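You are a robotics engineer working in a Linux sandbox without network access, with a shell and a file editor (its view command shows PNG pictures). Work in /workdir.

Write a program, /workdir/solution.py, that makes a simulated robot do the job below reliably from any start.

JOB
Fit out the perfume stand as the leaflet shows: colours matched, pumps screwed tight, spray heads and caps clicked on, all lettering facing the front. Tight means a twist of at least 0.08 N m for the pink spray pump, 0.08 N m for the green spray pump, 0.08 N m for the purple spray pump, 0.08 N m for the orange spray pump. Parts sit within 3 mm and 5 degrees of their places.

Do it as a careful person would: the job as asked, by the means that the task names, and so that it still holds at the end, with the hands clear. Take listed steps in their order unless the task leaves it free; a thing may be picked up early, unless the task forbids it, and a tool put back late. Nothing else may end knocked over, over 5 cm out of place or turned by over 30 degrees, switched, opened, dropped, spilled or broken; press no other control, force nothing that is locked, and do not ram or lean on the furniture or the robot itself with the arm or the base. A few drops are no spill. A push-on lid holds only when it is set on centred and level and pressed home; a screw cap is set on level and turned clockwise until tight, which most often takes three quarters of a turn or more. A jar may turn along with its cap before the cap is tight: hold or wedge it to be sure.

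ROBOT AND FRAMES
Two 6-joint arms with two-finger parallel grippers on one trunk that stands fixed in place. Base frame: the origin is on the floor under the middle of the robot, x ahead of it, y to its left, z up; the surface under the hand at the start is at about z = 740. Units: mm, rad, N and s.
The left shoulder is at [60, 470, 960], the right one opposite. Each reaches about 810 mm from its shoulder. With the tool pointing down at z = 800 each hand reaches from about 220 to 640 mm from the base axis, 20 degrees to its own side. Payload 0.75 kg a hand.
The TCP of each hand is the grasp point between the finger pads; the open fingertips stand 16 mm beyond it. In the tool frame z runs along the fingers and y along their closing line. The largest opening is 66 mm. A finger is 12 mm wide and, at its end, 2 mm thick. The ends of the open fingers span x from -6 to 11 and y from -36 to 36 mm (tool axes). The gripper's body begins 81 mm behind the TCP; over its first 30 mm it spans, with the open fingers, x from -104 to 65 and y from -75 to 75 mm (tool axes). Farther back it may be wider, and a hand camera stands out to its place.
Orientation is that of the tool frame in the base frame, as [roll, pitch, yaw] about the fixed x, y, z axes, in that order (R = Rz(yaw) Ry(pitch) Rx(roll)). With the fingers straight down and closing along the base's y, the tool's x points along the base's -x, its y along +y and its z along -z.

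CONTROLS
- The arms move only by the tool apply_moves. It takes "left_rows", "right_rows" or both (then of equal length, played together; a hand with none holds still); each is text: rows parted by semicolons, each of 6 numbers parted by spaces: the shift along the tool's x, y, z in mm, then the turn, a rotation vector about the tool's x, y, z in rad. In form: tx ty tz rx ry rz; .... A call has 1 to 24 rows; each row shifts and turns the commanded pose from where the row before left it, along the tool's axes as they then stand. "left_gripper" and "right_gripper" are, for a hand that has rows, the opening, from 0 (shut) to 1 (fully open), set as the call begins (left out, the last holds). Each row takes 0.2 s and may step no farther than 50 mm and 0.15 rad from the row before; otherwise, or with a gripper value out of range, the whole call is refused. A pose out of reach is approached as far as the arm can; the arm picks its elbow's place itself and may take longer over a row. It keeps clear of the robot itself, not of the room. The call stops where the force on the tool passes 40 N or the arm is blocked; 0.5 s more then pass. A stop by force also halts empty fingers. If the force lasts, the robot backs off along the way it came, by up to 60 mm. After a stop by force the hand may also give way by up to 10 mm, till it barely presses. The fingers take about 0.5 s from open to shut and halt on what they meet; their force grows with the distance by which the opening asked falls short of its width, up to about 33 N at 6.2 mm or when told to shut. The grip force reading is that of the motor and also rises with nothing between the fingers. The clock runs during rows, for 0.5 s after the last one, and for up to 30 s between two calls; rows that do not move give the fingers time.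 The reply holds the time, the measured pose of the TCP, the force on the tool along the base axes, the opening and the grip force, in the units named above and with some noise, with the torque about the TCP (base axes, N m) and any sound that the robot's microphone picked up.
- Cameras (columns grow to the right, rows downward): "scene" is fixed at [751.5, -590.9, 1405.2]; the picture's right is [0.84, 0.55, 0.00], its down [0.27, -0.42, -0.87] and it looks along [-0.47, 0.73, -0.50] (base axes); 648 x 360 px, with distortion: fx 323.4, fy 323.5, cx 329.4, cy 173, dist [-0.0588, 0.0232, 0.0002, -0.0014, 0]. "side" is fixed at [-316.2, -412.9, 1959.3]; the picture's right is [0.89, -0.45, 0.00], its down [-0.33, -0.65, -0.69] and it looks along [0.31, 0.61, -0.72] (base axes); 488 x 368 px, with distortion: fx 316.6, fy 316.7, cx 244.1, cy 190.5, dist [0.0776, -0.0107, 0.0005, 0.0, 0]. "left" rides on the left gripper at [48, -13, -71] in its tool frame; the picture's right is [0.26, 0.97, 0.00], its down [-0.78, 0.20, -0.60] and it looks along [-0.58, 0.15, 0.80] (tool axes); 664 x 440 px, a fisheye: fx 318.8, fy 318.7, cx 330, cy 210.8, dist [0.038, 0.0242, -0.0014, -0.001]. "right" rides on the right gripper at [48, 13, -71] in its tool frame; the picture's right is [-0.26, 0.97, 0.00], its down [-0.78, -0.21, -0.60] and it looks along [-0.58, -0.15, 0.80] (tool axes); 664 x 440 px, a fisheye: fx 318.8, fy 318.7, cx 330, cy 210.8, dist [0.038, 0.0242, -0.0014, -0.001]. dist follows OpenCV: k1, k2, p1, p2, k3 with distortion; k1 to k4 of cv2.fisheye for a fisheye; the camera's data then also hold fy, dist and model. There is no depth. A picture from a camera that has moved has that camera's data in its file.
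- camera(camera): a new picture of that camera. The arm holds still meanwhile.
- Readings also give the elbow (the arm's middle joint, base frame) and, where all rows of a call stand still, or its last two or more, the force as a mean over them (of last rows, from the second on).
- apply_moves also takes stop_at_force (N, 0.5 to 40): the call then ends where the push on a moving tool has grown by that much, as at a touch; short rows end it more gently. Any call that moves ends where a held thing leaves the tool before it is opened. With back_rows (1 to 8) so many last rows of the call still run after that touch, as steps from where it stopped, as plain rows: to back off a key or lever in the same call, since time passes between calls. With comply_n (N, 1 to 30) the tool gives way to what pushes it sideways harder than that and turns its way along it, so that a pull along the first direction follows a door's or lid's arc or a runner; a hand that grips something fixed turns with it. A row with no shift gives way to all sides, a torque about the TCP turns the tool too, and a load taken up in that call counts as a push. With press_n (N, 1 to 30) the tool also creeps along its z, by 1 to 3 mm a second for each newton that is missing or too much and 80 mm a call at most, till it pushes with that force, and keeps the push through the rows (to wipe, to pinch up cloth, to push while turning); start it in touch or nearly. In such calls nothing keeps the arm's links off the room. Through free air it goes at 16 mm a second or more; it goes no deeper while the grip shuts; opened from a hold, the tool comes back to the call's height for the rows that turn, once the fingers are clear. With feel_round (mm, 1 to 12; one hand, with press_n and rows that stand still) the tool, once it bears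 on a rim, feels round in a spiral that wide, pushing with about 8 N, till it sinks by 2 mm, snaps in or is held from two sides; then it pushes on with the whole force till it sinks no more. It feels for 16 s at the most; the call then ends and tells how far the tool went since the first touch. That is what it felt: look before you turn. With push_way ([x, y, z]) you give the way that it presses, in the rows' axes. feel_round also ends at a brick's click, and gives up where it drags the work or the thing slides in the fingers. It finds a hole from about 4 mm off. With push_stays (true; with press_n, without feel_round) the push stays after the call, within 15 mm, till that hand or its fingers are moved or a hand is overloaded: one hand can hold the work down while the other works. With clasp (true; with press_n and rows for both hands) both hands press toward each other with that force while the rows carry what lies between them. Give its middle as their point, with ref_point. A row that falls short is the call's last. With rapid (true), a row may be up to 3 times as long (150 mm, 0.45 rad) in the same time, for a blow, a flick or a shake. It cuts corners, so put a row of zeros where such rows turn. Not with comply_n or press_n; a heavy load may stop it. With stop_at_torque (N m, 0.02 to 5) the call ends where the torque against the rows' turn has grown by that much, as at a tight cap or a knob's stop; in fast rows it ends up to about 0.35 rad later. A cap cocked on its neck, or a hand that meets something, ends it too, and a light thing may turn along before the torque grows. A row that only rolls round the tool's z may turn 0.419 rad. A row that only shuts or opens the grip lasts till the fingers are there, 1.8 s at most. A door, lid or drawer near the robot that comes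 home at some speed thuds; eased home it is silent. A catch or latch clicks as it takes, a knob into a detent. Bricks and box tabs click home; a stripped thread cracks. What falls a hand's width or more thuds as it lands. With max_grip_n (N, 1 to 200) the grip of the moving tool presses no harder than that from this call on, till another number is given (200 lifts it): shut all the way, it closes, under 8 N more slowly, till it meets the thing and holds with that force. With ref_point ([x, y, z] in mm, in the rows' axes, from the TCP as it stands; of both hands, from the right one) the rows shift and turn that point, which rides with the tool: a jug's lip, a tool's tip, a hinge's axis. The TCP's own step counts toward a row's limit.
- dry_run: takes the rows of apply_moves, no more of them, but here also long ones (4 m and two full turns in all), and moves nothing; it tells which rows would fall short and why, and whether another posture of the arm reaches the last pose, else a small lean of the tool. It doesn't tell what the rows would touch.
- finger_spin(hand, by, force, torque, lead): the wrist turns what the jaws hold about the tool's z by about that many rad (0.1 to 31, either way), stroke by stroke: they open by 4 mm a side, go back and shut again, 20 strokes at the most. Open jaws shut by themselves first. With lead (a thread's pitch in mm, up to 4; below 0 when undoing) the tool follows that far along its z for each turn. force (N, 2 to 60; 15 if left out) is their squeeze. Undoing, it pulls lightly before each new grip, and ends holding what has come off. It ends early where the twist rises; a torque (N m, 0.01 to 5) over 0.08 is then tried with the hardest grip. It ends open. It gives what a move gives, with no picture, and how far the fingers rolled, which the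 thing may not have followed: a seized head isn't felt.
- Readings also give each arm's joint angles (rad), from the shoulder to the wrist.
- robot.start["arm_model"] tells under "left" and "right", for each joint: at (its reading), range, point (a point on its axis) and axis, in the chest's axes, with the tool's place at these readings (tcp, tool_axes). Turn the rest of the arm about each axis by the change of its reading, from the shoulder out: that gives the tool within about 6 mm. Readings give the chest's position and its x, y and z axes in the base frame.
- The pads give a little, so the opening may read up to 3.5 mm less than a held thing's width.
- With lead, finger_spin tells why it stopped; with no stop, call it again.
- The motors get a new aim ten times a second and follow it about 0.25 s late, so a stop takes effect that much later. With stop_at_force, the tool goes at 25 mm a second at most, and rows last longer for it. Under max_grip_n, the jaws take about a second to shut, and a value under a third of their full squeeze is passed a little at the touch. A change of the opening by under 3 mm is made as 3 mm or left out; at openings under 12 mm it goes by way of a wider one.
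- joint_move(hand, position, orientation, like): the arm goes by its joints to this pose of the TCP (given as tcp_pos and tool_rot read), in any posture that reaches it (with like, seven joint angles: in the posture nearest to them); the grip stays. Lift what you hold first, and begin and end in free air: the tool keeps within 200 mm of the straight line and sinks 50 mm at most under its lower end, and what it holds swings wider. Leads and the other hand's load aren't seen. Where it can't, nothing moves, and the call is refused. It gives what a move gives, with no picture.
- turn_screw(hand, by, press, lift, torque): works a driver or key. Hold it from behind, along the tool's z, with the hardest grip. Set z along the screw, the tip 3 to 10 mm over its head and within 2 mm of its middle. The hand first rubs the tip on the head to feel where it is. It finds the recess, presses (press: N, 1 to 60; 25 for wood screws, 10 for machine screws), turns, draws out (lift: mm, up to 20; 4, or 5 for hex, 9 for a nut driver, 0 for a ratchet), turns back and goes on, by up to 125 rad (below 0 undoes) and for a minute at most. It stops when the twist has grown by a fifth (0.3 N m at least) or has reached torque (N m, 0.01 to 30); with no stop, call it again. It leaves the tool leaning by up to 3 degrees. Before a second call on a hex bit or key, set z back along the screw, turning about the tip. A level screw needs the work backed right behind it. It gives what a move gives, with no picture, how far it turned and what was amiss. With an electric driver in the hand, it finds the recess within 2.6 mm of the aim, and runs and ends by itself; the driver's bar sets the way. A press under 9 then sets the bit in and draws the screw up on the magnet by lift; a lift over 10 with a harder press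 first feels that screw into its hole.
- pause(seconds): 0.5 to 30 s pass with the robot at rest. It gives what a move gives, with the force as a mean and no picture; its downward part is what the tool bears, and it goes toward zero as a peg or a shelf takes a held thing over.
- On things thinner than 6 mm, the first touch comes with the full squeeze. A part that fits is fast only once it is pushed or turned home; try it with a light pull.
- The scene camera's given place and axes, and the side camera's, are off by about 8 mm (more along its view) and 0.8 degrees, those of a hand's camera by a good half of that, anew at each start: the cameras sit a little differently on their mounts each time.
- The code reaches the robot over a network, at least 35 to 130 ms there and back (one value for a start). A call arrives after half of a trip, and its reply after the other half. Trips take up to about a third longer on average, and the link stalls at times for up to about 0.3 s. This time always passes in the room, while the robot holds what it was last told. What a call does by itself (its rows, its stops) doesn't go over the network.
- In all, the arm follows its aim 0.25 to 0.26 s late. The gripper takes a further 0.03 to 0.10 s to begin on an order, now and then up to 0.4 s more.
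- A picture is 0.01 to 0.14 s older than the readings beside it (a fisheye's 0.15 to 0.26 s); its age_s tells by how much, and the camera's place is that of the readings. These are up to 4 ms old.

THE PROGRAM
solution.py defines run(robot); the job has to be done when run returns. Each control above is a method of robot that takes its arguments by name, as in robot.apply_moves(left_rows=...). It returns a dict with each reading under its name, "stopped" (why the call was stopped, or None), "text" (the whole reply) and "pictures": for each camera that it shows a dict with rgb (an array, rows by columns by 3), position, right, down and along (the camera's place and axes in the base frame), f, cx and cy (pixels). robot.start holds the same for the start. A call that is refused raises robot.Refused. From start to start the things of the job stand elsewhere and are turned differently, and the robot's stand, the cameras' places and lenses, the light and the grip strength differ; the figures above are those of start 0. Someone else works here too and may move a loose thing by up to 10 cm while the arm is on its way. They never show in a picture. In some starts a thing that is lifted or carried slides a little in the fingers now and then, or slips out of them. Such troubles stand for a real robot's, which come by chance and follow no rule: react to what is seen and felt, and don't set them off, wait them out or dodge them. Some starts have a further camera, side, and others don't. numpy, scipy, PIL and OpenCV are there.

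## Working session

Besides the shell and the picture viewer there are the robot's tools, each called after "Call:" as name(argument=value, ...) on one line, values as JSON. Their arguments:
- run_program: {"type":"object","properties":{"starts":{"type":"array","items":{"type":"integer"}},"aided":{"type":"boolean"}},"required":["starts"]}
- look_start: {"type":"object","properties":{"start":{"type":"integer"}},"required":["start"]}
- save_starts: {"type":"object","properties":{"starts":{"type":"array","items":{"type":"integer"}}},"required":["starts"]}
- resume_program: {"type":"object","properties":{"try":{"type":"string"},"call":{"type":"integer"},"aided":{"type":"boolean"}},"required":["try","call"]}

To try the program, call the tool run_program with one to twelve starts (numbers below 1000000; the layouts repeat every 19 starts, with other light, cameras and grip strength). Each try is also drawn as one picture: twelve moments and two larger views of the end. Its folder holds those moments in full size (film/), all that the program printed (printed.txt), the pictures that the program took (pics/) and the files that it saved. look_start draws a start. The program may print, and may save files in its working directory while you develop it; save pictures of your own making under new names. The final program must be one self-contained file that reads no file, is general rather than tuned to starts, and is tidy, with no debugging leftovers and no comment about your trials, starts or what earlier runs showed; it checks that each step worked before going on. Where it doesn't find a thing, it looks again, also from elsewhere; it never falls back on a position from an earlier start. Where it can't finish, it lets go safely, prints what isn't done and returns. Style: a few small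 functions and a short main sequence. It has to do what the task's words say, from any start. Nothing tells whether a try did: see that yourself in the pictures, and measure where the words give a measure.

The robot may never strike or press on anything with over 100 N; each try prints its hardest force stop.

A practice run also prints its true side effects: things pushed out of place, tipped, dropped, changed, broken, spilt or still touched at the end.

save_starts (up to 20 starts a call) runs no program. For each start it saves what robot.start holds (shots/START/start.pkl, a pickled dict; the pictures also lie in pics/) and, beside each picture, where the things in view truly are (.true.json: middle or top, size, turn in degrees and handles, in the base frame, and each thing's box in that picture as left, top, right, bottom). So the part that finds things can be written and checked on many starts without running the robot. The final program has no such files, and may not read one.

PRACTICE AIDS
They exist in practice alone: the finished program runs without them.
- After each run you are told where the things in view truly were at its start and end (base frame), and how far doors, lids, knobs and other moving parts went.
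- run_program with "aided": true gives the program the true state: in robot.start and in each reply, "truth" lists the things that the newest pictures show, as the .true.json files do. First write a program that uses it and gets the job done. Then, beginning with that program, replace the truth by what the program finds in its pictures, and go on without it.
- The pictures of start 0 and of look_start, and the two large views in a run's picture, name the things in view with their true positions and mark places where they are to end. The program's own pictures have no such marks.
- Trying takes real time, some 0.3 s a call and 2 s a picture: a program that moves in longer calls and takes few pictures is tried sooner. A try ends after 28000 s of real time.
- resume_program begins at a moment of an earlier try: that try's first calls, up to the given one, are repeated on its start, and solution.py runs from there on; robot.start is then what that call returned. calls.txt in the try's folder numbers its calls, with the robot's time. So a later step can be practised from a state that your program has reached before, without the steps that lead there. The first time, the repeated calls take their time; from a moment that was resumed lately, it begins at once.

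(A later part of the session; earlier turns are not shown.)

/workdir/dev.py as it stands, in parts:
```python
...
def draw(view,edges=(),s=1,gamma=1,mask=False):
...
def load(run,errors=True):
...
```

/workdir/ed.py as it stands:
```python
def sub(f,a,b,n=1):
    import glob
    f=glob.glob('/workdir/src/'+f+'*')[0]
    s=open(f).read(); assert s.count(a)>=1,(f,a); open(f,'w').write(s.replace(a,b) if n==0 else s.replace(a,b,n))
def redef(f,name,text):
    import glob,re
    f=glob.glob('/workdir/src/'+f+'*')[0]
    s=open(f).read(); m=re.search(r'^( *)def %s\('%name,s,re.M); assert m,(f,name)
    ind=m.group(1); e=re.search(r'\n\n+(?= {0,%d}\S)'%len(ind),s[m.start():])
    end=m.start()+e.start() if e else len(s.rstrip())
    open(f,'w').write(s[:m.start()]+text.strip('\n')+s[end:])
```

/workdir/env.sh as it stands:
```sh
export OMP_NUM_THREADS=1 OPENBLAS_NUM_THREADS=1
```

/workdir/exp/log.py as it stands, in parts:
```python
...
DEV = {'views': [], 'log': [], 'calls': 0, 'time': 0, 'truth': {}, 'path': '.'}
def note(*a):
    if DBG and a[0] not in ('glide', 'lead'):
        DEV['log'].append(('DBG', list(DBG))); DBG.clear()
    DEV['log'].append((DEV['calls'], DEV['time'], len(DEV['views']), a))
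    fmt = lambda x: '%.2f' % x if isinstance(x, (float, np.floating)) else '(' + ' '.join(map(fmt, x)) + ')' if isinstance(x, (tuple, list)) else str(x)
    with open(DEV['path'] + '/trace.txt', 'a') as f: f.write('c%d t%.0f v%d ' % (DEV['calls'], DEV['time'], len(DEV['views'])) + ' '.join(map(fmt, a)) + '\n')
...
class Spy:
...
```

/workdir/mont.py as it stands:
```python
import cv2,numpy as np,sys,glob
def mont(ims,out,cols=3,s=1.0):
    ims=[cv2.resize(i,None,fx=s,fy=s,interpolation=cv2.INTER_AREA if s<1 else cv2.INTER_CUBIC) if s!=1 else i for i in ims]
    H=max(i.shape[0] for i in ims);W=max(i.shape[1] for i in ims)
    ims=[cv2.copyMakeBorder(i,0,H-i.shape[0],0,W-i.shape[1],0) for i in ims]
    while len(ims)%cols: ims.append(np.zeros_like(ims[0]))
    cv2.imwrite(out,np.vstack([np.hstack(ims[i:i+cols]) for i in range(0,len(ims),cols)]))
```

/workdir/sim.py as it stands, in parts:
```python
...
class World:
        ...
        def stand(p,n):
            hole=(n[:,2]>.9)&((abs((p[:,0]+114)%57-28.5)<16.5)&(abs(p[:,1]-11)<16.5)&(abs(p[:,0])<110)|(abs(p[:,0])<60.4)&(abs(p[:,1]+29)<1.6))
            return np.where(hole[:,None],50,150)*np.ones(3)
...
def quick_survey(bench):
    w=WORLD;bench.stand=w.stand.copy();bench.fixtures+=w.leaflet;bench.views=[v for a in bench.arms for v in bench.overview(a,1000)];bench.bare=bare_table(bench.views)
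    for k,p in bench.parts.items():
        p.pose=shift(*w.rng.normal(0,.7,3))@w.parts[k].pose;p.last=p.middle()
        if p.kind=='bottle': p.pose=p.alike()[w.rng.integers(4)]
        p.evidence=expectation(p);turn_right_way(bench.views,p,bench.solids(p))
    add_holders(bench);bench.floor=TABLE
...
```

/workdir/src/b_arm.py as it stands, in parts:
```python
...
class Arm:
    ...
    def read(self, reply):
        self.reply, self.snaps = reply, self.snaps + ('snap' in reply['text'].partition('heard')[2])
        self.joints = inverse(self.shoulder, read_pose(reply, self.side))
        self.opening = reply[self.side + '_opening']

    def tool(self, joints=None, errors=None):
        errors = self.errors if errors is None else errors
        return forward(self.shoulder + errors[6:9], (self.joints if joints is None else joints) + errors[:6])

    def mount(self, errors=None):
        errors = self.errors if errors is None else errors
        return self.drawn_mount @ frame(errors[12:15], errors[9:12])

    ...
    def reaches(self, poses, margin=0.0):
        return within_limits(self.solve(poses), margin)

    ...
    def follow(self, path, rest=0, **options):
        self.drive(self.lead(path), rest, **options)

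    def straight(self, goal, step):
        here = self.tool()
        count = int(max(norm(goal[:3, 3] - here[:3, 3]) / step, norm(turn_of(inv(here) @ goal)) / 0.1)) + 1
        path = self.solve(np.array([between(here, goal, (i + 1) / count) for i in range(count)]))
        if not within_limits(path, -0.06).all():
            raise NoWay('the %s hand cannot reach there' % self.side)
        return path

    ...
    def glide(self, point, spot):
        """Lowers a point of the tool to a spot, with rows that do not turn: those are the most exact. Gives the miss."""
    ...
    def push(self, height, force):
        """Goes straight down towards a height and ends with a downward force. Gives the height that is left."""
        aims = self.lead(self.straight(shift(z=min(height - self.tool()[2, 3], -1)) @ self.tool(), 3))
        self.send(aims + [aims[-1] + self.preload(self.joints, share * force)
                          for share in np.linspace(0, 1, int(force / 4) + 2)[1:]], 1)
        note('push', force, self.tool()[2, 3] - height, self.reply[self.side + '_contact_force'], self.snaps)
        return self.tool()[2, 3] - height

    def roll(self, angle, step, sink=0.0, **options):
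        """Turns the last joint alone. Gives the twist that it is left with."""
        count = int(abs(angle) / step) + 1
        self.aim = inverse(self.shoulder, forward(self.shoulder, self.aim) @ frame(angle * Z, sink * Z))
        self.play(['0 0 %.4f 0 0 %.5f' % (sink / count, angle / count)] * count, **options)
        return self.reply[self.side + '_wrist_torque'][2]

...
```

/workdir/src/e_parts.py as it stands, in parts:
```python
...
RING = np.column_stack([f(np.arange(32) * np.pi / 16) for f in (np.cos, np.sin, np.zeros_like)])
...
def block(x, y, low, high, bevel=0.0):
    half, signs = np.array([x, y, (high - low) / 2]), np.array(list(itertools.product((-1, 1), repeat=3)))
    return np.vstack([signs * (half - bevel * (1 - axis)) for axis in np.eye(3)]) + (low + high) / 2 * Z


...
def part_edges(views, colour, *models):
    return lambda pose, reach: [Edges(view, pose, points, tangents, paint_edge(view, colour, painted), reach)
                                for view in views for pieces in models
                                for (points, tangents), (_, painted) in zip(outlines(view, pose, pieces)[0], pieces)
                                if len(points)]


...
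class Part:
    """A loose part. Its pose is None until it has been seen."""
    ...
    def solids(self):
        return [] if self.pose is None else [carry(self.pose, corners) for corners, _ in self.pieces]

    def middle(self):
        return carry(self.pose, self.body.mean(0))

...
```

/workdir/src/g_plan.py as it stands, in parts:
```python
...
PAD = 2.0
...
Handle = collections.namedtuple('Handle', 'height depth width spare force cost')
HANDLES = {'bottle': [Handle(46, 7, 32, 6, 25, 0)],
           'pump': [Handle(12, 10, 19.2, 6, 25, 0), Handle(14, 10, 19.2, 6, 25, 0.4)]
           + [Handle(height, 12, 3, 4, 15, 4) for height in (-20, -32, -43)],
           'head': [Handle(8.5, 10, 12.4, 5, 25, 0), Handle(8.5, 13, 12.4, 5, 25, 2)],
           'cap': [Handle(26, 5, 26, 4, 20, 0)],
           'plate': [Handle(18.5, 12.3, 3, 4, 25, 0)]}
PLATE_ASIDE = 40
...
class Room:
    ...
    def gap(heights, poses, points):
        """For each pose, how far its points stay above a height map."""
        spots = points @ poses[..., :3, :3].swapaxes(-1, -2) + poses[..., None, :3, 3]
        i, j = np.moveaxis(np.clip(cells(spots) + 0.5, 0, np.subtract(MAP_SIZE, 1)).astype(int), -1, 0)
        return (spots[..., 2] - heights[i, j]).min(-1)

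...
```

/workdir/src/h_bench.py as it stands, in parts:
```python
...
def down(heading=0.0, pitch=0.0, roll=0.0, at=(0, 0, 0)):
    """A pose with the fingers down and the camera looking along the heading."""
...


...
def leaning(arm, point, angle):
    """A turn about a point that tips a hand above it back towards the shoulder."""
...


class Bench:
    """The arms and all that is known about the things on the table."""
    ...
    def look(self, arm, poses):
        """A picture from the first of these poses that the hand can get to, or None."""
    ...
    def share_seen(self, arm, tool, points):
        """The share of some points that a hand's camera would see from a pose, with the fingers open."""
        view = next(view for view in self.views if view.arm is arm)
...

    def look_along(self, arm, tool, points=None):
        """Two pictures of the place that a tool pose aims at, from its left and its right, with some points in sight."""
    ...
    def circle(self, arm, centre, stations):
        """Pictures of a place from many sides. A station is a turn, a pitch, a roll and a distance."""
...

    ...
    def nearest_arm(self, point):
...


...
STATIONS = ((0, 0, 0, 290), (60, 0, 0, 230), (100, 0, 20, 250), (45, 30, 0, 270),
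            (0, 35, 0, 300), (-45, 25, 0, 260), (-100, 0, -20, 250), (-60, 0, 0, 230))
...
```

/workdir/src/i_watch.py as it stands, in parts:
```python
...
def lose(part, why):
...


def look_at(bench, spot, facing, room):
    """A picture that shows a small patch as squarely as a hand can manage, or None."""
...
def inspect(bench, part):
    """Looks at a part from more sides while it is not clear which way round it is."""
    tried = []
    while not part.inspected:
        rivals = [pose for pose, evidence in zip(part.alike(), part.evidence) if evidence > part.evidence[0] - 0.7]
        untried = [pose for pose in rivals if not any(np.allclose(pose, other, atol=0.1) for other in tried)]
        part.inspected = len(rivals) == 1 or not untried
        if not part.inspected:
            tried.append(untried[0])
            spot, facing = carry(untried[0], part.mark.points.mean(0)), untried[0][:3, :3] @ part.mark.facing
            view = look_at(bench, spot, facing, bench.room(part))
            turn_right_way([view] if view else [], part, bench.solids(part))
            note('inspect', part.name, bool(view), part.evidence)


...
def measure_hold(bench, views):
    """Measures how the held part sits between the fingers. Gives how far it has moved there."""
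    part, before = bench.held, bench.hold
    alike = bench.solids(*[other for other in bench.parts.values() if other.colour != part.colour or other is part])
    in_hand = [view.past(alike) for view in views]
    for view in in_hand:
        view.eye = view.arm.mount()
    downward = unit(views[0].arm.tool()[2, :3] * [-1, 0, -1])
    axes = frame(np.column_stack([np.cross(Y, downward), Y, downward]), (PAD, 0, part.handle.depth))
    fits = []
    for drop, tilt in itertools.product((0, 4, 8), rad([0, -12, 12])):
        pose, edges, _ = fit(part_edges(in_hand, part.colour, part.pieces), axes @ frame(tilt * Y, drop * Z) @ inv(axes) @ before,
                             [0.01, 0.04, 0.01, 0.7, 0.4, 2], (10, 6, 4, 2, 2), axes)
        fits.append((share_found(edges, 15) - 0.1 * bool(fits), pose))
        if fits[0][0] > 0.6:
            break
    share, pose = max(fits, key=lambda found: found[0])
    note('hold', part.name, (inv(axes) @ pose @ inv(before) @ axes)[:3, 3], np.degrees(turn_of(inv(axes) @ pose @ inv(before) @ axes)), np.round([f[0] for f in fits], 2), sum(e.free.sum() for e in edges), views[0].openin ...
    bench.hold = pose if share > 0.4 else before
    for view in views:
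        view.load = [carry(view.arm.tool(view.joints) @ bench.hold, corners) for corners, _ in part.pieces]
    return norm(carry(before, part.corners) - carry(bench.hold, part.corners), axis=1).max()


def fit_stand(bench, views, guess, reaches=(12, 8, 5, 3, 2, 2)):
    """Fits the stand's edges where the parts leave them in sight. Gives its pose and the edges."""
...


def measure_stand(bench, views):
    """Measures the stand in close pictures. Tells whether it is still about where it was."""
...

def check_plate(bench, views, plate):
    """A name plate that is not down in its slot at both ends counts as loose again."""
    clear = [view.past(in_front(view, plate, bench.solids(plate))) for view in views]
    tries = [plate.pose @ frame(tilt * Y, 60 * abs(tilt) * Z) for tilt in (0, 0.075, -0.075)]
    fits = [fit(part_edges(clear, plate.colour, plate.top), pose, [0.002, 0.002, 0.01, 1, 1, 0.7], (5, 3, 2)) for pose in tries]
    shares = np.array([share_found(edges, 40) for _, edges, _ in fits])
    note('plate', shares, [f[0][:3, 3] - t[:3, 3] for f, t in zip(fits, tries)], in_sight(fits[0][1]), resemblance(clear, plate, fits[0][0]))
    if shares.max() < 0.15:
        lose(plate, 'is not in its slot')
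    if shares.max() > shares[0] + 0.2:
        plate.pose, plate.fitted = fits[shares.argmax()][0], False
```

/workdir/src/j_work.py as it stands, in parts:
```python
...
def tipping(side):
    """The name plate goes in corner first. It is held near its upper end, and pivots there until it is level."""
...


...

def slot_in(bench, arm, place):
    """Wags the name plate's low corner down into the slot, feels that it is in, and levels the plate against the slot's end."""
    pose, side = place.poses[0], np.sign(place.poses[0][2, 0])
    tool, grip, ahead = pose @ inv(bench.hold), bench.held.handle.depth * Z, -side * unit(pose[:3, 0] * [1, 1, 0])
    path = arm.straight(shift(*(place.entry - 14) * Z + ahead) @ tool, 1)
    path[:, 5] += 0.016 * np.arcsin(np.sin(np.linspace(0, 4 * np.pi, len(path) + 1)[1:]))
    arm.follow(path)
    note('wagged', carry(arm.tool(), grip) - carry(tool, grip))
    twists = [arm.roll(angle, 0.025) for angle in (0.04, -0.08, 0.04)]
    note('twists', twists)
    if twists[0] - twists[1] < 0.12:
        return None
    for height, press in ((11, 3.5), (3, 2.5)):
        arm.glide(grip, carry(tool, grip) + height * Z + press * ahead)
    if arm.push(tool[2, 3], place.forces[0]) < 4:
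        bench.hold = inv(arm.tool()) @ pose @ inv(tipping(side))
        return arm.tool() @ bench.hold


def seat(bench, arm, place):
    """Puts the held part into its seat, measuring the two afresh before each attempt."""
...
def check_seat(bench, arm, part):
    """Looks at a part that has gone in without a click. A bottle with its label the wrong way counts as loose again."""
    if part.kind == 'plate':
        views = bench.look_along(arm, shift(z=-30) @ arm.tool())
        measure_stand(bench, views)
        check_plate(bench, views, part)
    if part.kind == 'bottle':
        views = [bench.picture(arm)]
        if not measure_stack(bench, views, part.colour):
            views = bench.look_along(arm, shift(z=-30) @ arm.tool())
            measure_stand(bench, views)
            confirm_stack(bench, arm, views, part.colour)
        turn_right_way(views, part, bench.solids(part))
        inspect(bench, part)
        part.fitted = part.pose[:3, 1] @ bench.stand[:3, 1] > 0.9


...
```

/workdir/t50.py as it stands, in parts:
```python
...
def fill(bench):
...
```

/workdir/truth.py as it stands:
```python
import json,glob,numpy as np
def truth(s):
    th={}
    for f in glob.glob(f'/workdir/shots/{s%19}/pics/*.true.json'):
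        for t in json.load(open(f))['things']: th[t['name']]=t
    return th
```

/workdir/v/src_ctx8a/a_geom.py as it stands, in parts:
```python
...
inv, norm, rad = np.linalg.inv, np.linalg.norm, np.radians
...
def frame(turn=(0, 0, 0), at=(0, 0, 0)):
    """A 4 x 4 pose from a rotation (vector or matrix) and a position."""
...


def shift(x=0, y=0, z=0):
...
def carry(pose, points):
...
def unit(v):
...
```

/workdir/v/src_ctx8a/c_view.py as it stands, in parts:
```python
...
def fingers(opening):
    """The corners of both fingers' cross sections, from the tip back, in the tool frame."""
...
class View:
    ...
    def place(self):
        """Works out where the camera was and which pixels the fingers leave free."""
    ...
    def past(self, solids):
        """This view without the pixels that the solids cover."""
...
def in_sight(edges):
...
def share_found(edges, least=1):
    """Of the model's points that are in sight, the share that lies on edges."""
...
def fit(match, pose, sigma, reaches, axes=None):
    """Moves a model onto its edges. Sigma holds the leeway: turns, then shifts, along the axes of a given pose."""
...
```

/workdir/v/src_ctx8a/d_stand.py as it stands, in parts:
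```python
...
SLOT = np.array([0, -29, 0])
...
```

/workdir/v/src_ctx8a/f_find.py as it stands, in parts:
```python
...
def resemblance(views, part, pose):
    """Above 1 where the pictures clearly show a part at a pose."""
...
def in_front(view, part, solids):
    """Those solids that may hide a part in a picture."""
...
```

```bash
cd /workdir && . ./env.sh && cat > t52.py <<'EOF'
from dev import *
import types
# plate hold: error of the low corner's height for several fits
res=[]
for run in sorted(glob.glob('runs/021_*')):
    D,arms,views=load(run[5:])
    for a,w in zip(arms.values(),D['white']): a.white=w
    p=Part('plate','gold');p.handle=HANDLES['plate'][0]
    for i,d in enumerate(D['views']):
        if d['held'] and not D['views'][i-1]['held']:
            hold0=d['hold'];out=[]
            vs=[j for j in (i,i+1) if D['views'][j]['held']]
            for name,sig,pieces in (('none',None,None),('old',[0.01,0.04,0.01,0.7,0.4,2],p.pieces),('tight',[0.0005,0.04,0.0005,0.7,0.05,1],p.pieces),('tightTop',[0.0005,0.04,0.0005,0.7,0.05,1],[(block(60,1.5,21.9,22),True)])):
                hold=hold0;sh=0
                if sig:
                    ih=[views[j].past([]) for j in vs]
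                    for v in ih: v.eye=v.arm.mount()
                    dn=unit(views[i].arm.tool(views[i].joints)[2,:3]*[-1,0,-1]);axes=frame(np.column_stack([np.cross(Y,dn),Y,dn]),(PAD,0,12.3))
                    hold,e,_=fit(part_edges(ih,'gold',pieces),hold0,sig,(10,6,4,2,2),axes);sh=share_found(e,15)
                errs=[]
                for j in vs:
                    P=views[j].arm.tool(views[j].joints)@hold;t=D['views'][j]['truth']['name plate'];c=carry(P,p.corners)
                    errs.append((c[:,2].min()-t['foot_top_z'][0],c[:,2].max()-t['foot_top_z'][1]))
                e=np.mean(errs,0);out.append('%s low %5.1f top %5.1f sh %.2f'%(name,*e,sh))
            print(run[-2:],i,'toward cam' if hold0[0,3]>0 else 'away      ',' | '.join(out),flush=True)
EOF
timeout 500 python t52.py
```

```text
76 30 toward cam none low   0.3 top   0.1 sh 0.00 | old low -10.6 top  -1.5 sh 0.88 | tight low   0.8 top   0.3 sh 0.58 | tightTop low   1.0 top   0.3 sh 0.94
77 30 away       none low   0.6 top   0.6 sh 0.00 | old low   0.2 top   0.4 sh 0.87 | tight low   0.5 top   1.3 sh 0.83 | tightTop low   0.6 top   0.7 sh 0.43
77 37 away       none low  -0.0 top  -0.0 sh 0.00 | old low   1.8 top   0.2 sh 0.74 | tight low   1.3 top   0.1 sh 0.74 | tightTop low   0.7 top  -0.3 sh 0.50
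77 44 away       none low   0.1 top  -0.0 sh 0.00 | old low   0.7 top   0.0 sh 0.71 | tight low  -0.1 top   0.8 sh 0.71 | tightTop low   0.3 top  -0.2 sh 0.30
78 30 toward cam none low  -0.2 top  -1.3 sh 0.00 | old low  -0.9 top  -2.7 sh 0.66 | tight low   7.2 top  -2.6 sh 0.52 | tightTop low   6.6 top  -2.4 sh 0.47
78 37 toward cam none low   0.9 top   2.0 sh 0.00 | old low  -2.2 top   0.6 sh 0.66 | tight low   0.2 top   0.6 sh 0.35 | tightTop low  -0.3 top   0.7 sh 0.37
78 44 toward cam none low   1.3 top   1.4 sh 0.00 | old low  -1.4 top  -0.4 sh 0.66 | tight low   0.7 top  -0.5 sh 0.38 | tightTop low   0.6 top  -0.6 sh 0.35
79 30 toward cam none low  -0.4 top  -0.5 sh 0.00 | old low  -3.9 top  -2.1 sh 0.71 | tight low  -2.6 top  -0.4 sh 0.55 | tightTop low  -2.0 top  -1.6 sh 0.54
79 37 away       none low   0.1 top   0.3 sh 0.00 | old low  -0.3 top   0.1 sh 0.83 | tight low  -1.1 top   0.8 sh 0.83 | tightTop low   1.0 top   0.1 sh 0.53
79 44 away       none low  -0.1 top  -0.2 sh 0.00 | old low  -1.2 top   0.0 sh 0.78 | tight low  -1.5 top   0.6 sh 0.81 | tightTop low   0.9 top   0.0 sh 0.50
80 30 away       none low   3.3 top   1.4 sh 0.00 | old low   5.6 top   1.5 sh 0.81 | tight low   5.8 top   1.1 sh 0.71 | tightTop low   5.6 top  -0.3 sh 0.29
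80 37 toward cam none low  -0.7 top  -1.2 sh 0.00 | old low  -0.5 top   0.1 sh 0.67 | tight low   0.1 top   0.1 sh 0.67 | tightTop low  -0.4 top   0.3 sh 0.70
80 44 toward cam none low  -1.9 top  -2.0 sh 0.00 | old low  -2.1 top  -1.3 sh 0.68 | tight low  -0.5 top  -1.4 sh 0.67 | tightTop low  -0.6 top  -1.2 sh 0.69
82 30 away       none low   0.3 top   1.2 sh 0.00 | old low   3.9 top   1.2 sh 0.72 | tight low   2.9 top   1.2 sh 0.69 | tightTop low  -2.3 top   2.2 sh 0.36
82 37 toward cam none low  -0.3 top   0.7 sh 0.00 | old low  -5.2 top   0.4 sh 0.43 | tight low  -3.8 top   1.3 sh 0.34 | tightTop low  -4.7 top   1.6 sh 0.59
82 51 toward cam none low   5.9 top  -2.1 sh 0.00 | old low  -1.5 top  -0.9 sh 0.87 | tight low  -0.3 top  -0.8 sh 0.50 | tightTop low  -0.8 top  -0.7 sh 0.77
86 30 toward cam none low   1.1 top   1.6 sh 0.00 | old low  -3.5 top   0.5 sh 0.59 | tight low  -3.3 top   1.0 sh 0.46 | tightTop low  -3.8 top   0.5 sh 0.51
86 37 away       none low   0.7 top   0.7 sh 0.00 | old low   0.3 top  -1.1 sh 0.72 | tight low   0.5 top   0.3 sh 0.57 | tightTop low   2.1 top  -0.7 sh 0.50
86 44 toward cam none low  -0.4 top  -0.8 sh 0.00 | old low  -1.3 top  -0.9 sh 0.63 | tight low  -3.0 top  -0.4 sh 0.61 | tightTop low  -3.2 top  -0.3 sh 0.43
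87 30 away       none low   0.2 top  -0.4 sh 0.00 | old low  -0.3 top  -1.0 sh 0.64 | tight low  -0.3 top  -0.5 sh 0.59 | tightTop low   0.9 top  -0.7 sh 0.73
87 44 toward cam none low  -0.0 top   0.3 sh 0.00 | old low  -0.5 top  -0.2 sh 0.79 | tight low   2.4 top  -0.1 sh 0.78 | tightTop low   2.7 top  -0.4 sh 0.53
87 51 away       none low  -3.5 top  -2.9 sh 0.00 | old low  -0.7 top  -1.3 sh 0.62 | tight low  -2.6 top  -0.8 sh 0.55 | tightTop low  -5.9 top  -0.4 sh 0.79
88 30 toward cam none low  -0.6 top  -1.2 sh 0.00 | old low  -2.3 top  -1.5 sh 0.36 | tight low   3.5 top  -0.9 sh 0.40 | tightTop low   3.3 top  -0.1 sh 0.57
88 37 toward cam none low   0.7 top   0.6 sh 0.00 | old low   1.6 top   0.5 sh 0.57 | tight low   2.9 top  -2.9 sh 0.47 | tightTop low   2.2 top  -2.4 sh 0.54
88 45 toward cam none low  -2.7 top  -3.1 sh 0.00 | old low  -7.4 top  -0.8 sh 0.56 | tight low   3.7 top  -5.0 sh 0.54 | tightTop low   3.2 top  -4.8 sh 0.61
90 30 toward cam none low  -0.6 top  -0.8 sh 0.00 | old low   0.4 top  -2.3 sh 0.62 | tight low   4.1 top  -2.6 sh 0.58 | tightTop low   4.3 top  -2.7 sh 0.63
90 42 toward cam none low  -6.6 top   2.0 sh 0.00 | old low  -5.1 top  -0.2 sh 0.60 | tight low  -1.7 top  -0.2 sh 0.48 | tightTop low  -0.5 top  -1.8 sh 0.58
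90 49 toward cam none low   0.5 top   1.2 sh 0.00 | old low  -2.5 top  -0.6 sh 0.63 | tight low  -2.2 top  -0.7 sh 0.52 | tightTop low  -2.1 top  -1.0 sh 0.63
91 28 away       none low   1.3 top   0.8 sh 0.00 | old low   0.0 top   1.5 sh 0.72 | tight low  -1.1 top   2.4 sh 0.71 | tightTop low   1.7 top   0.6 sh 0.55
91 35 away       none low   1.7 top   1.5 sh 0.00 | old low  -0.8 top   0.5 sh 0.67 | tight low  -0.3 top   0.9 sh 0.69 | tightTop low   0.2 top   0.5 sh 0.81
91 42 away       none low   2.3 top   2.1 sh 0.00 | old low  -0.2 top   0.8 sh 0.70 | tight low  -0.7 top   1.2 sh 0.69 | tightTop low  -0.4 top   0.8 sh 0.74
94 30 toward cam none low   5.3 top  -1.1 sh 0.00 | old low   1.3 top  -0.4 sh 0.57 | tight low   4.4 top  -0.2 sh 0.50 | tightTop low   1.1 top   0.5 sh 0.40
94 37 toward cam none low  -1.6 top  -1.6 sh 0.00 | old low  -0.0 top  -0.8 sh 0.63 | tight low   1.2 top  -0.5 sh 0.62 | tightTop low   0.0 top   0.0 sh 0.89
94 44 toward cam none low   0.4 top   0.6 sh 0.00 | old low  -9.5 top  -1.3 sh 0.53 | tight low   1.9 top  -0.2 sh 0.51 | tightTop low  -2.7 top   1.2 sh 0.89
```

```bash
cd /workdir && for s in 77 78 79 80 82 86 87 88 90 91 94; do grep -E ' (push|TRUTH|wagged) ' runs/021_start$s/trace.txt | sed "s/'//g" | cut -d' ' -f4- | cut -c1-75 | tr '\n' '|' | sed "s/wagged/\n$s/g"; done; . ./env.sh; timeout 200 python show.py 021_start90:gold_plate:80:38,39,40,41,45,46
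```

```text
77 [-0.09 -1.01 14.47]|push 3 -0.04 (0.00 2.30 11.60) 0|TRUTH {centre: [388.0, 150.0, 772.0], yaw: -108.0, tilt: 0} {centre: [416.0|
77 [ 0.29  2.34 14.06]|push 3 1.15 (-1.10 2.00 14.40) 0|TRUTH {centre: [388.0, 151.0, 772.0], yaw: -108.0, tilt: 0} {centre: [415.0|
77 [ 0.06 -0.9  15.66]|push 3 0.14 (5.10 -3.30 13.60) 0|TRUTH {centre: [388.0, 150.0, 772.0], yaw: -108.0, tilt: 0} {centre: [415.0|
78 [ 0.21 -1.3  15.47]|push 3 -2.31 (-10.40 9.00 7.70) 0|TRUTH {centre: [527.0, 49.0, 772.0], yaw: 85.0, tilt: 0} {centre: [498.0, 5|
78 [ 0.45  0.86 12.52]|push 3 0.17 (13.20 -6.80 15.90) 0|TRUTH {centre: [527.0, 49.0, 772.0], yaw: 85.0, tilt: 0} {centre: [498.0, 5|
78 [ 0.56  0.28 16.46]|push 3 -0.66 (13.80 -6.50 15.30) 0|TRUTH {centre: [526.0, 49.0, 772.0], yaw: 85.0, tilt: 0} {centre: [498.0, 5|
79 [ 0.89  1.52 13.7 ]|push 3 -0.59 (1.70 -6.90 6.30) 0|TRUTH {centre: [297.0, 3.0, 772.0], yaw: -114.0, tilt: 0} {centre: [323.0, |
79 [ 0.72 -0.09 14.19]|push 3 -0.13 (2.20 1.80 16.20) 0|TRUTH {centre: [297.0, 3.0, 772.0], yaw: -113.0, tilt: 0} {centre: [323.0, |
79 [ 0.9   1.45 17.52]|push 3 0.12 (-1.60 -4.70 12.40) 0|TRUTH {centre: [297.0, 3.0, 772.0], yaw: -113.0, tilt: 0} {centre: [323.0, |
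80 [ 0.15 -2.22 15.98]|push 3 1.41 (-1.20 8.60 15.50) 0|TRUTH {centre: [291.0, -75.0, 772.0], yaw: -90.0, tilt: 0} {centre: [320.0,|
80 [ 0.25 -1.36 11.72]|push 3 0.95 (0.00 4.40 6.90) 0|TRUTH {centre: [291.0, -75.0, 772.0], yaw: -89.0, tilt: 0} {centre: [320.0,|
80 [-1.42 -1.87 12.55]|push 3 -0.75 (2.60 10.30 12.90) 0|TRUTH {centre: [291.0, -75.0, 772.0], yaw: -89.0, tilt: 0} {centre: [320.0,|
82 [ 0.74 -1.71 14.7 ]|push 3 1.52 (3.60 -1.20 17.40) 0|
82 [ 0.07 -0.59 13.46]|push 3 0.50 (-2.90 3.60 13.10) 0|TRUTH {centre: [324.0, -59.0, 772.0], yaw: -86.0, tilt: 0} {centre: [353.0,|
82 [ 1.54  2.81 16.31]|push 3 -0.66 (-3.30 -3.90 10.40) 0|TRUTH {centre: [324.0, -58.0, 772.0], yaw: -86.0, tilt: 0} {centre: [353.0,|
86 [-0.99  0.71 13.84]|push 3 0.18 (1.10 2.50 11.30) 0|TRUTH {centre: [297.0, 76.0, 772.0], yaw: -140.0, tilt: 0} {centre: [316.0,|
86 [ 1.21 -0.13 12.88]|push 3 -1.22 (-1.30 4.10 9.40) 0|TRUTH {centre: [297.0, 76.0, 772.0], yaw: -140.0, tilt: 0} {centre: [316.0,|
86 [ 2.23 -0.97 16.06]|push 3 -0.06 (3.20 -0.90 11.80) 0|TRUTH {centre: [297.0, 76.0, 772.0], yaw: -140.0, tilt: 0} {centre: [316.0,|
87 [ 0.62 -0.47 13.88]|push 3 -0.91 (-1.10 1.30 11.70) 0|TRUTH {centre: [481.0, 98.0, 772.0], yaw: 102.0, tilt: 0} {centre: [452.0, |
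87 [ 0.56 -3.57 16.36]|push 3 -0.87 (5.20 -3.80 11.40) 0|TRUTH {centre: [481.0, 98.0, 772.0], yaw: 102.0, tilt: 0} {centre: [452.0, |
87 [ 2.9  -0.74 15.87]|push 3 -3.16 (12.10 -10.50 11.60) 0|TRUTH {centre: [481.0, 98.0, 772.0], yaw: 102.0, tilt: 0} {centre: [452.0, |
88 [-0.1  -4.   17.75]|push 3 -0.08 (6.70 -5.70 13.70) 0|TRUTH {centre: [379.0, -38.0, 772.0], yaw: -102.0, tilt: 0} {centre: [408.0|
88 [ 1.24 -0.52 14.66]|push 3 2.67 (8.40 5.60 15.70) 0|TRUTH {centre: [379.0, -37.0, 772.0], yaw: -103.0, tilt: 0} {centre: [407.0|
88 [-1.2   0.6  12.53]|push 3 -2.02 (-2.70 -1.20 6.80) 0|TRUTH {centre: [380.0, -37.0, 772.0], yaw: -103.0, tilt: 0} {centre: [407.0|
90 [-1.17 -0.98 11.46]|
90 [ 1.12 -2.84 18.21]|push 3 3.43 (7.30 -7.30 16.40) 0|TRUTH {centre: [428.0, -15.0, 776.0], yaw: -79.0, tilt: 4} {centre: [456.0,|
90 [ 0.35  0.5  14.16]|push 3 -0.16 (4.40 0.90 13.70) 0|TRUTH {centre: [428.0, -16.0, 772.0], yaw: -78.0, tilt: 0} {centre: [456.0,|
90 [ 0.41  2.71 17.91]|push 3 0.44 (-4.30 -5.50 10.10) 0|TRUTH {centre: [428.0, -16.0, 772.0], yaw: -79.0, tilt: 0} {centre: [456.0,|
91 [ 0.79 -1.21 16.6 ]|push 3 0.65 (-1.00 2.60 14.40) 0|TRUTH {centre: [484.0, 147.0, 772.0], yaw: -105.0, tilt: 0} {centre: [512.0|
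91 [ 0.14  0.03 17.47]|push 3 0.38 (1.40 -2.90 12.80) 0|TRUTH {centre: [484.0, 148.0, 772.0], yaw: -105.0, tilt: 0} {centre: [512.0|
91 [-0.43  0.69 15.03]|push 3 0.71 (-0.30 -3.20 12.10) 0|TRUTH {centre: [484.0, 148.0, 772.0], yaw: -105.0, tilt: 0} {centre: [512.0|
94 [ 2.44 -1.88 18.46]|push 3 1.19 (-10.40 17.10 11.00) 0|TRUTH {centre: [355.0, -54.0, 772.0], yaw: 159.0, tilt: 0} {centre: [344.0,|
94 [-0.97  1.99 15.92]|push 3 1.12 (5.10 2.60 6.80) 0|TRUTH {centre: [354.0, -53.0, 772.0], yaw: 159.0, tilt: 0} {centre: [344.0,|
94 [ 1.09  2.05 18.69]|push 3 -1.14 (0.50 11.00 9.90) 0|TRUTH {centre: [355.0, -54.0, 772.0], yaw: 159.0, tilt: 0} {centre: [344.0,|
```

View /workdir/v/show.png

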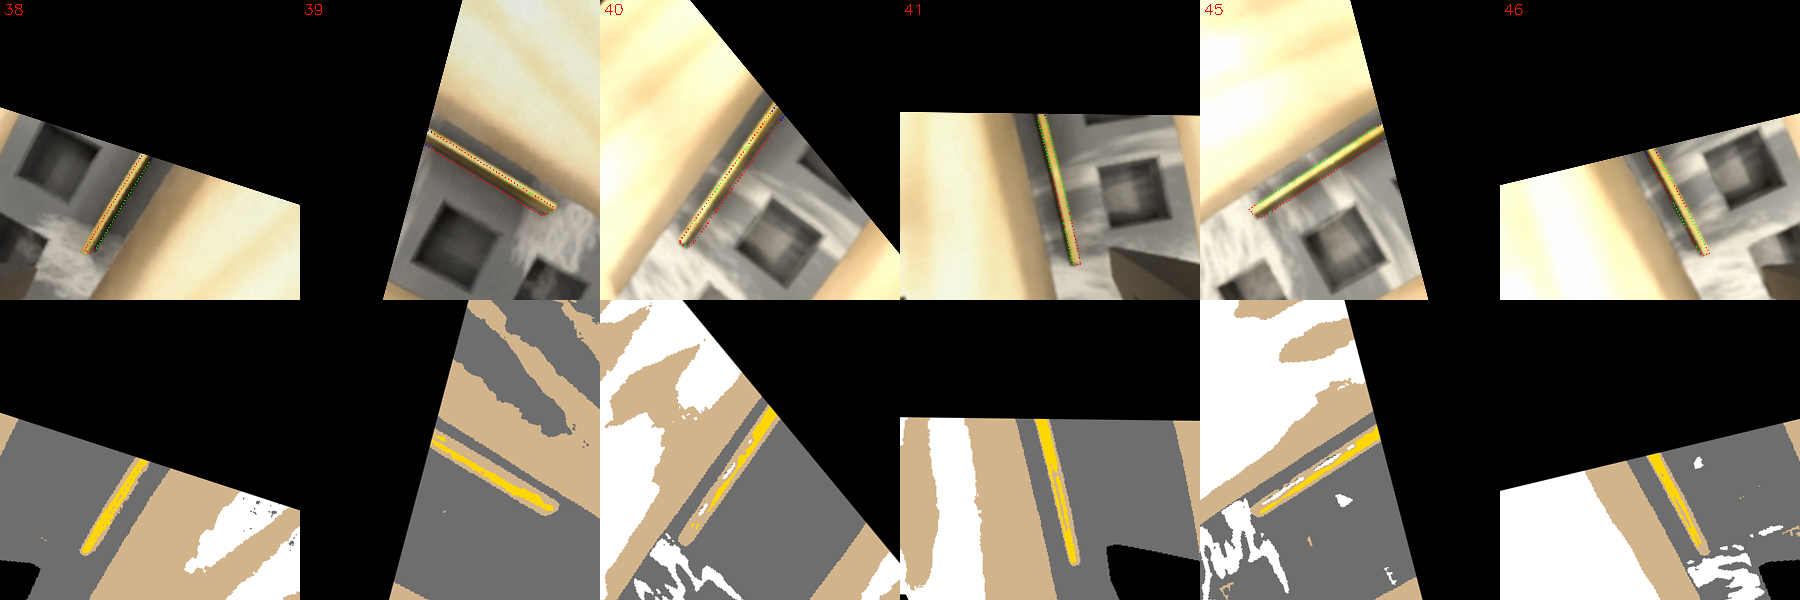

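```bash
cd /workdir && . ./env.sh && cat ed.py && cat > e2.py <<'EOF'
from ed import *
sub('i_','''    """Measures how the held part sits between the fingers. Gives how far it has moved there."""
    part, before = bench.held, bench.hold
''','''    """Measures how the held part sits between the fingers. Gives how far it has moved there."""
    part, before = bench.held, bench.hold
    if part.kind == 'plate':  # The camera sees it edge-on, which tells less than the grasp does.
        return 0
''')
redef('i_','look_at','''def look_at(bench, part, pose):
    """A picture that shows where a pose has a part's mark, as squarely as a hand can manage; or None."""
    points, facing, room, options = carry(pose, part.mark.points), pose[:3, :3] @ part.mark.facing, bench.room(part), []
    spot = points.mean(0)
    points = np.vstack([spot + 12 * RING[::4], spot + 1.3 * (points[::3] - spot)])
    for bearing, out, up in itertools.product(rad(np.arange(0, 360, 30)), (70, 120, 170), (130, 190)):
        eye = spot + up * Z - out * np.array([np.cos(bearing), np.sin(bearing), 0])
        sharpness = unit(eye - spot) @ facing / norm(eye - spot)
        if sharpness > 0.0012 and room.gap(room.tight, np.eye(4), np.linspace(spot, eye, 30)[1:]) > 0:
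            for arm, turn, lean in itertools.product(bench.arms, rad([0, -45, 45]), (0, 20, 40)):
                tool = leaning(arm, eye, lean) @ down(bearing + turn) @ shift(*-arm.mount()[:3, 3])
                if arm.reaches(tool, 0.04) and bench.share_seen(arm, tool, points) == 1:
                    options.append((sharpness * (1 if arm in bench.out else 0.6) - 1e-5 * lean, arm, tool))
    options.sort(key=lambda option: -option[0])
    for arm in dict.fromkeys(arm for _, arm, _ in options):
        view = bench.look(arm, [tool for _, other, tool in options if other is arm])
        if view:
            return view
''')
sub('i_','''            spot, facing = carry(untried[0], part.mark.points.mean(0)), untried[0][:3, :3] @ part.mark.facing
            view = look_at(bench, spot, facing, bench.room(part))
''','''            view = look_at(bench, part, untried[0])
''')
redef('j_','slot_in','''def slot_in(bench, arm, place):
    """Wags the name plate's low corner down into the slot, feels that it is in, and levels the plate against the slot's end."""
    pose, side = place.poses[0], np.sign(place.poses[0][2, 0])
    tool, grip, ahead = pose @ inv(bench.hold), bench.held.handle.depth * Z, -side * unit(pose[:3, 0] * [1, 1, 0])
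    path = arm.straight(shift(*(place.entry - 13) * Z + ahead) @ tool, 1)
    path[:, 5] += 0.016 * np.arcsin(np.sin(np.linspace(0, 4 * np.pi, len(path) + 1)[1:]))
    arm.follow(path)
    note('wagged', carry(arm.tool(), grip) - carry(tool, grip))
    twists = [arm.roll(angle, 0.025) for angle in (0.04, -0.08, 0.04)]
    note('twists', twists)
    if twists[0] - twists[1] < 0.17:
        pivot, sunk = shift(*grip), max(place.entry - arm.tool()[2, 3] + tool[2, 3], 0)
        bench.hold = pivot @ frame(side * sunk / (60 + PLATE_ASIDE) * bench.hold[:3, 1]) @ inv(pivot) @ bench.hold
        return None
    for height, press in ((11, 5), (3, 4)):
        arm.glide(grip, carry(tool, grip) + height * Z + press * ahead)
    arm.push(tool[2, 3], place.forces[0])
    bench.hold = inv(arm.tool()) @ pose @ inv(tipping(side))
    return arm.tool() @ bench.hold
''')
sub('g_',"Handle(18.5, 12.3, 3, 4, 25, 0)","Handle(18.5, 12.3, 3, 4, 200, 0)")
sub('j_','''        views = bench.look_along(arm, shift(z=-30) @ arm.tool())
        measure_stand(bench, views)
        check_plate(bench, views, part)
''','''        check_plate(bench, part)
''')
redef('i_','check_plate','''def check_plate(bench, plate):
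    """A name plate that is not down in its slot at both ends counts as loose again."""
    view = look_at(bench, plate, plate.pose)
    views = [view] if view else bench.circle(bench.nearest_arm(plate.middle()), plate.middle(), STATIONS[1::2])
    measure_stand(bench, views)
    clear = [view.past(in_front(view, plate, bench.solids(plate))) for view in views]
    tries = [plate.pose @ frame(tilt * Y, 60 * abs(tilt) * Z) for tilt in (0, 0.075, -0.075)]
    fits = [fit(part_edges(clear, plate.colour, plate.top), pose, [0.002, 0.002, 0.002, 1, 0.3, 0.3], (4, 2)) for pose in tries]
    shares = np.array([share_found(edges, 40) for _, edges, _ in fits])
    note('plate', len(views), shares, [f[0][:3, 3] - t[:3, 3] for f, t in zip(fits, tries)], in_sight(fits[0][1]), resemblance(clear, plate, fits[0][0]))
    if shares.max() < 0.15:
        lose(plate, 'is not in its slot')
    if shares.max() > shares[0] + 0.1:
        plate.pose, plate.fitted = fits[shares.argmax()][0], False
''')
EOF
python e2.py && cat >> t50.py <<'EOF'
EOF
cat > t53.py <<'EOF'
import sys
sys.argv=sys.argv[:1]+['x']
exec(open('/workdir/t50.py').read().split('for n in range')[0])
for n in range(19):
    DEV.update(views=[],log=[],calls=0)
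    WORLD=World(n);b=Bench(Spy(WORLD));quick_survey(b);fill(b)
    for k,p in b.parts.items(): WORLD.parts[k].pose=p.pose.copy()
    pl=b.parts['plate','gold'];out=[]
    for tilt in (0,.075):
        pl.pose=b.stand@shift(*SLOT-9*Z);pl.fitted=True;WORLD.parts['plate','gold'].pose=pl.pose@frame(tilt*Y,60*abs(tilt)*Z)
        check_plate(b,pl);l=[x for x in DEV['log'] if x[0]!='DBG' and x[3][0]=='plate'][-1][3]
        d=DEV['views'][-1];a=b.arms[d['side']=='right'];eye=carry(inv(b.stand),(a.tool(d['joints'])@a.mount())[:3,3])
        out.append((l[1],l[2].round(2).tolist(),pl.fitted,eye.round().tolist()))
    print(n,out,flush=True)
# sign of the pivot update
p=Part('plate','gold')
for side in (1,-1):
    pose=shift(z=761)@tipping(side);tool=shift(side*40,0,761+18.5+12.3)@frame(np.pi*Y);hold=inv(tool)@pose;pivot=shift(z=12.3)
    h2=pivot@frame(side*10/100*hold[:3,1])@inv(pivot)@hold
    print(side,np.sign(pose[2,0]),carry(pose,p.corners)[:,2].min(),carry(tool@h2,p.corners)[:,2].min())
EOF
timeout 570 python t53.py
```

```text
def sub(f,a,b,n=1):
    import glob
    f=glob.glob('/workdir/src/'+f+'*')[0]
    s=open(f).read(); assert s.count(a)>=1,(f,a); open(f,'w').write(s.replace(a,b) if n==0 else s.replace(a,b,n))
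def redef(f,name,text):
    import glob,re
    f=glob.glob('/workdir/src/'+f+'*')[0]
    s=open(f).read(); m=re.search(r'^( *)def %s\('%name,s,re.M); assert m,(f,name)
    ind=m.group(1); e=re.search(r'\n\n+(?= {0,%d}\S)'%len(ind),s[m.start():])
    end=m.start()+e.start() if e else len(s.rstrip())
    open(f,'w').write(s[:m.start()]+text.strip('\n')+s[end:])Traceback (most recent call last):
  File "/workdir/t53.py", line 11, in <module>
    check_plate(b,pl);l=[x for x in DEV['log'] if x[0]!='DBG' and x[3][0]=='plate'][-1][3]
    ~~~~~~~~~~~^^^^^^
  File "<string>", line 1432, in check_plate
  File "<string>", line 1271, in lose
Trouble: the gold plate is not in its slot
```

```bash
cd /workdir && . ./env.sh && sed -i 's/^        check_plate(b,pl);l=/        try: check_plate(b,pl)\n        except Trouble as t: pass\n        l=/' t53.py && sed -i "s/^    print(n,out,flush=True)/    print(n,out,flush=True);cv2.imwrite('v\/pl%d.png'%n,cv2.imdecode(DEV['views'][-1]['picture']['rgb'],1)[::-1,::-1,::-1])/" t53.py && timeout 570 python t53.py; python - <<'EOF'
import cv2,numpy as np
ims=[cv2.imread('/workdir/v/pl%d.png'%n) for n in (0,1,2,11)]
cv2.imwrite('/workdir/v/a.png',np.vstack([np.hstack(ims[:2]),np.hstack(ims[2:])]))
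EOF
```

```text
0 [(1, [0.0, 0.0, 0.0], False, [-93.0, -99.0, 195.0]), (1, [0.01, 0.11, 0.21], False, [12.0, -95.0, 134.0])]
1 [(1, [1.0, 0.26, 0.2], True, [127.0, -145.0, 134.0]), (1, [0.58, 0.62, 0.18], True, [126.0, -145.0, 134.0])]
2 [(1, [1.0, 0.42, 0.45], True, [67.0, 8.0, 249.0]), (1, [0.57, 0.6, 0.22], True, [98.0, -170.0, 194.0])]
3 [(1, [1.0, 0.25, 0.23], True, [-9.0, -100.0, 134.0]), (1, [0.53, 0.62, 0.16], True, [-8.0, -100.0, 134.0])]
4 [(1, [1.0, 0.18, 0.22], True, [60.0, -135.0, 134.0]), (1, [0.54, 0.62, 0.15], True, [60.0, -135.0, 134.0])]
5 [(1, [1.0, 0.26, 0.26], True, [15.0, -200.0, 134.0]), (1, [0.56, 0.6, 0.12], True, [15.0, -201.0, 134.0])]
6 [(1, [1.0, 0.22, 0.19], True, [-8.0, -151.0, 134.0]), (1, [0.61, 0.59, 0.13], True, [-9.0, -151.0, 134.0])]
7 [(1, [1.0, 0.27, 0.27], True, [-21.0, -200.0, 134.0]), (1, [0.55, 0.61, 0.13], True, [-21.0, -200.0, 134.0])]
8 [(1, [1.0, 0.24, 0.23], True, [41.0, -196.0, 134.0]), (1, [0.56, 0.59, 0.11], True, [41.0, -196.0, 134.0])]
9 [(1, [0.87, 0.24, 0.22], True, [19.0, -199.0, 134.0]), (1, [0.56, 0.49, 0.18], True, [21.0, -198.0, 134.0])]
10 [(1, [1.0, 0.23, 0.24], True, [-20.0, -149.0, 134.0]), (1, [0.58, 0.62, 0.17], True, [-21.0, -148.0, 134.0])]
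11 [(1, [1.0, 0.19, 0.31], True, [28.0, -37.0, 254.0]), (1, [0.58, 0.59, 0.18], True, [28.0, -37.0, 254.0])]
12 [(1, [1.0, 0.24, 0.26], True, [38.0, -197.0, 134.0]), (1, [0.55, 0.6, 0.13], True, [39.0, -196.0, 134.0])]
13 [(1, [1.0, 0.23, 0.2], True, [4.0, -150.0, 134.0]), (1, [0.59, 0.58, 0.11], True, [4.0, -151.0, 134.0])]
14 [(1, [1.0, 0.21, 0.21], True, [-23.0, -149.0, 134.0]), (1, [0.54, 0.6, 0.14], True, [-23.0, -149.0, 134.0])]
15 [(1, [1.0, 0.24, 0.22], True, [31.0, -147.0, 133.0]), (1, [0.55, 0.58, 0.13], True, [31.0, -147.0, 134.0])]
16 [(1, [1.0, 0.2, 0.24], True, [53.0, -139.0, 134.0]), (1, [0.56, 0.61, 0.13], True, [52.0, -138.0, 134.0])]
17 [(1, [1.0, 0.24, 0.29], True, [13.0, -100.0, 134.0]), (1, [0.59, 0.59, 0.18], True, [14.0, -99.0, 133.0])]
18 [(1, [1.0, 0.3, 0.28], True, [61.0, -189.0, 134.0]), (1, [0.57, 0.6, 0.13], True, [61.0, -189.0, 134.0])]
1 1.0 742.2589975685637 751.8925584134855
-1 -1.0 742.2589975685637 751.8925584134855
```

View /workdir/v/a.png

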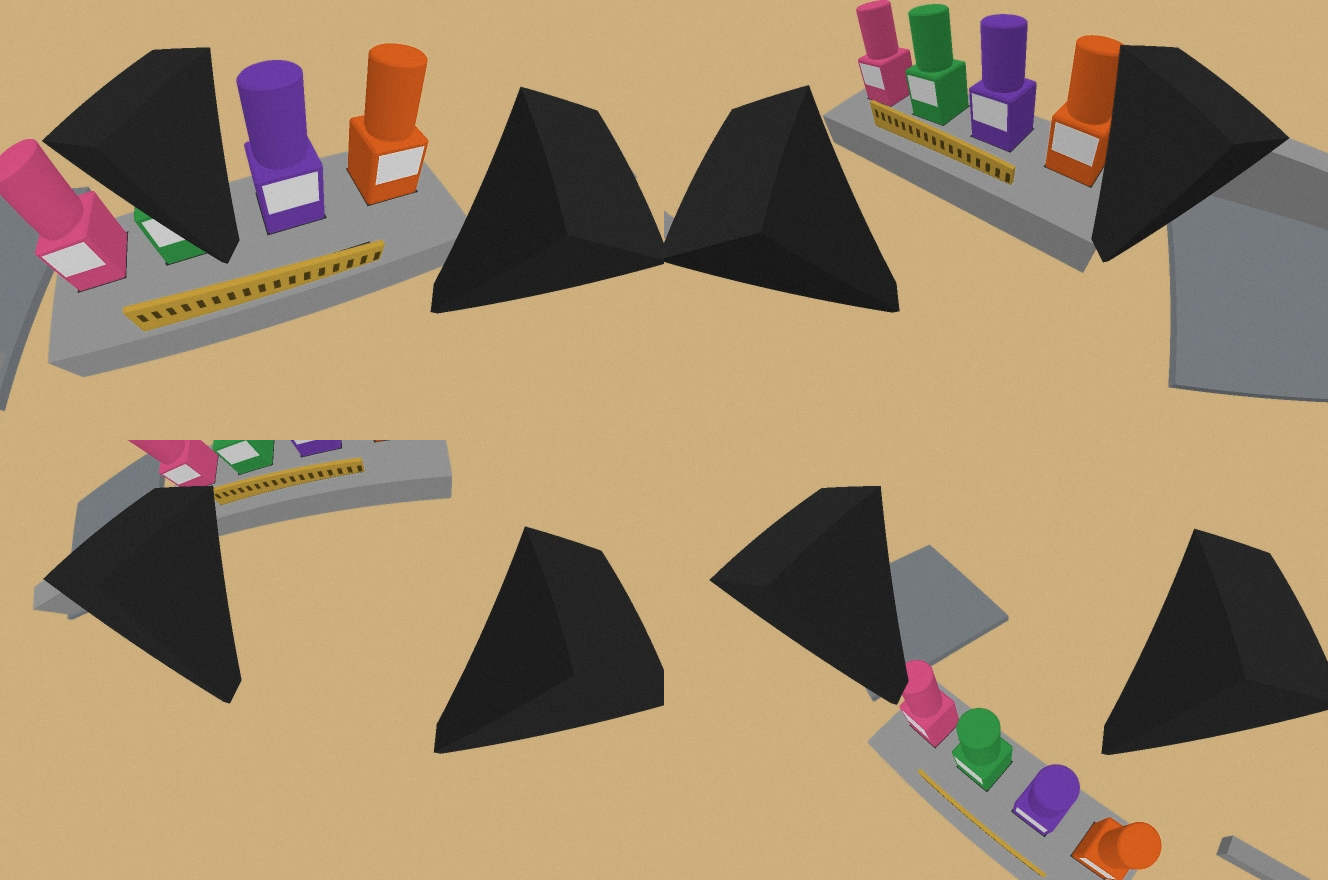

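```bash
cd /workdir && . ./env.sh && cat > t54.py <<'EOF'
import sys
sys.argv=sys.argv[:1]+['x']
exec(open('/workdir/t50.py').read().split('for n in range')[0])
from dev import draw
n=0
WORLD=World(n);b=Bench(Spy(WORLD));quick_survey(b);fill(b)
for k,p in b.parts.items(): WORLD.parts[k].pose=p.pose.copy()
pl=b.parts['plate','gold']
pl.pose=b.stand@shift(*SLOT-9*Z);pl.fitted=True;WORLD.parts['plate','gold'].pose=pl.pose.copy()
v=look_at(b,pl,pl.pose)
pose,edges=fit_stand(b,[v],b.stand);print(pose[:3,3]-b.stand[:3,3],share_found(edges),in_sight(edges))
im=draw(edges[0].view,edges,2)
pose,edges=fit_stand(b,[v],b.stand,(2,));print(pose[:3,3]-b.stand[:3,3],share_found(edges),in_sight(edges))
cv2.imwrite('v/a.png',im[::-1,::-1])
EOF
timeout 200 python t54.py; grep -h " stand " runs/020_*/trace.txt | python -c "
import sys,re
import numpy as np
n=0
for l in sys.stdin:
    n+=1
    m=re.findall(r'\[([^\]]*)\]',l)
    if len(m)<2: print(l);continue
    a=np.array(m[0].split(),float);b=np.array(m[1].split(),float)
    if np.abs(a).max()>2 or np.abs(b).max()>.6 or float(l.split()[-2])<.6: print(l.strip()[:150])
print(n)
"
```

```text
[ 7.93  3.18 -0.31] 0.4691358024691358 81
[ 0.12 -0.03  0.03] 0.2708333333333333 48
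c130 t243 v43 stand [ 0.15 -2.02  0.29] [-0.04  0.01  0.79] 0.85 130
c172 t298 v52 stand [-0.16  2.23 -1.  ] [-0.06 -0.01  0.02] 0.85 320
c482 t741 v109 stand [ 0.98  0.97 -0.38] [0.   0.   0.29] 0.53 45
111
```

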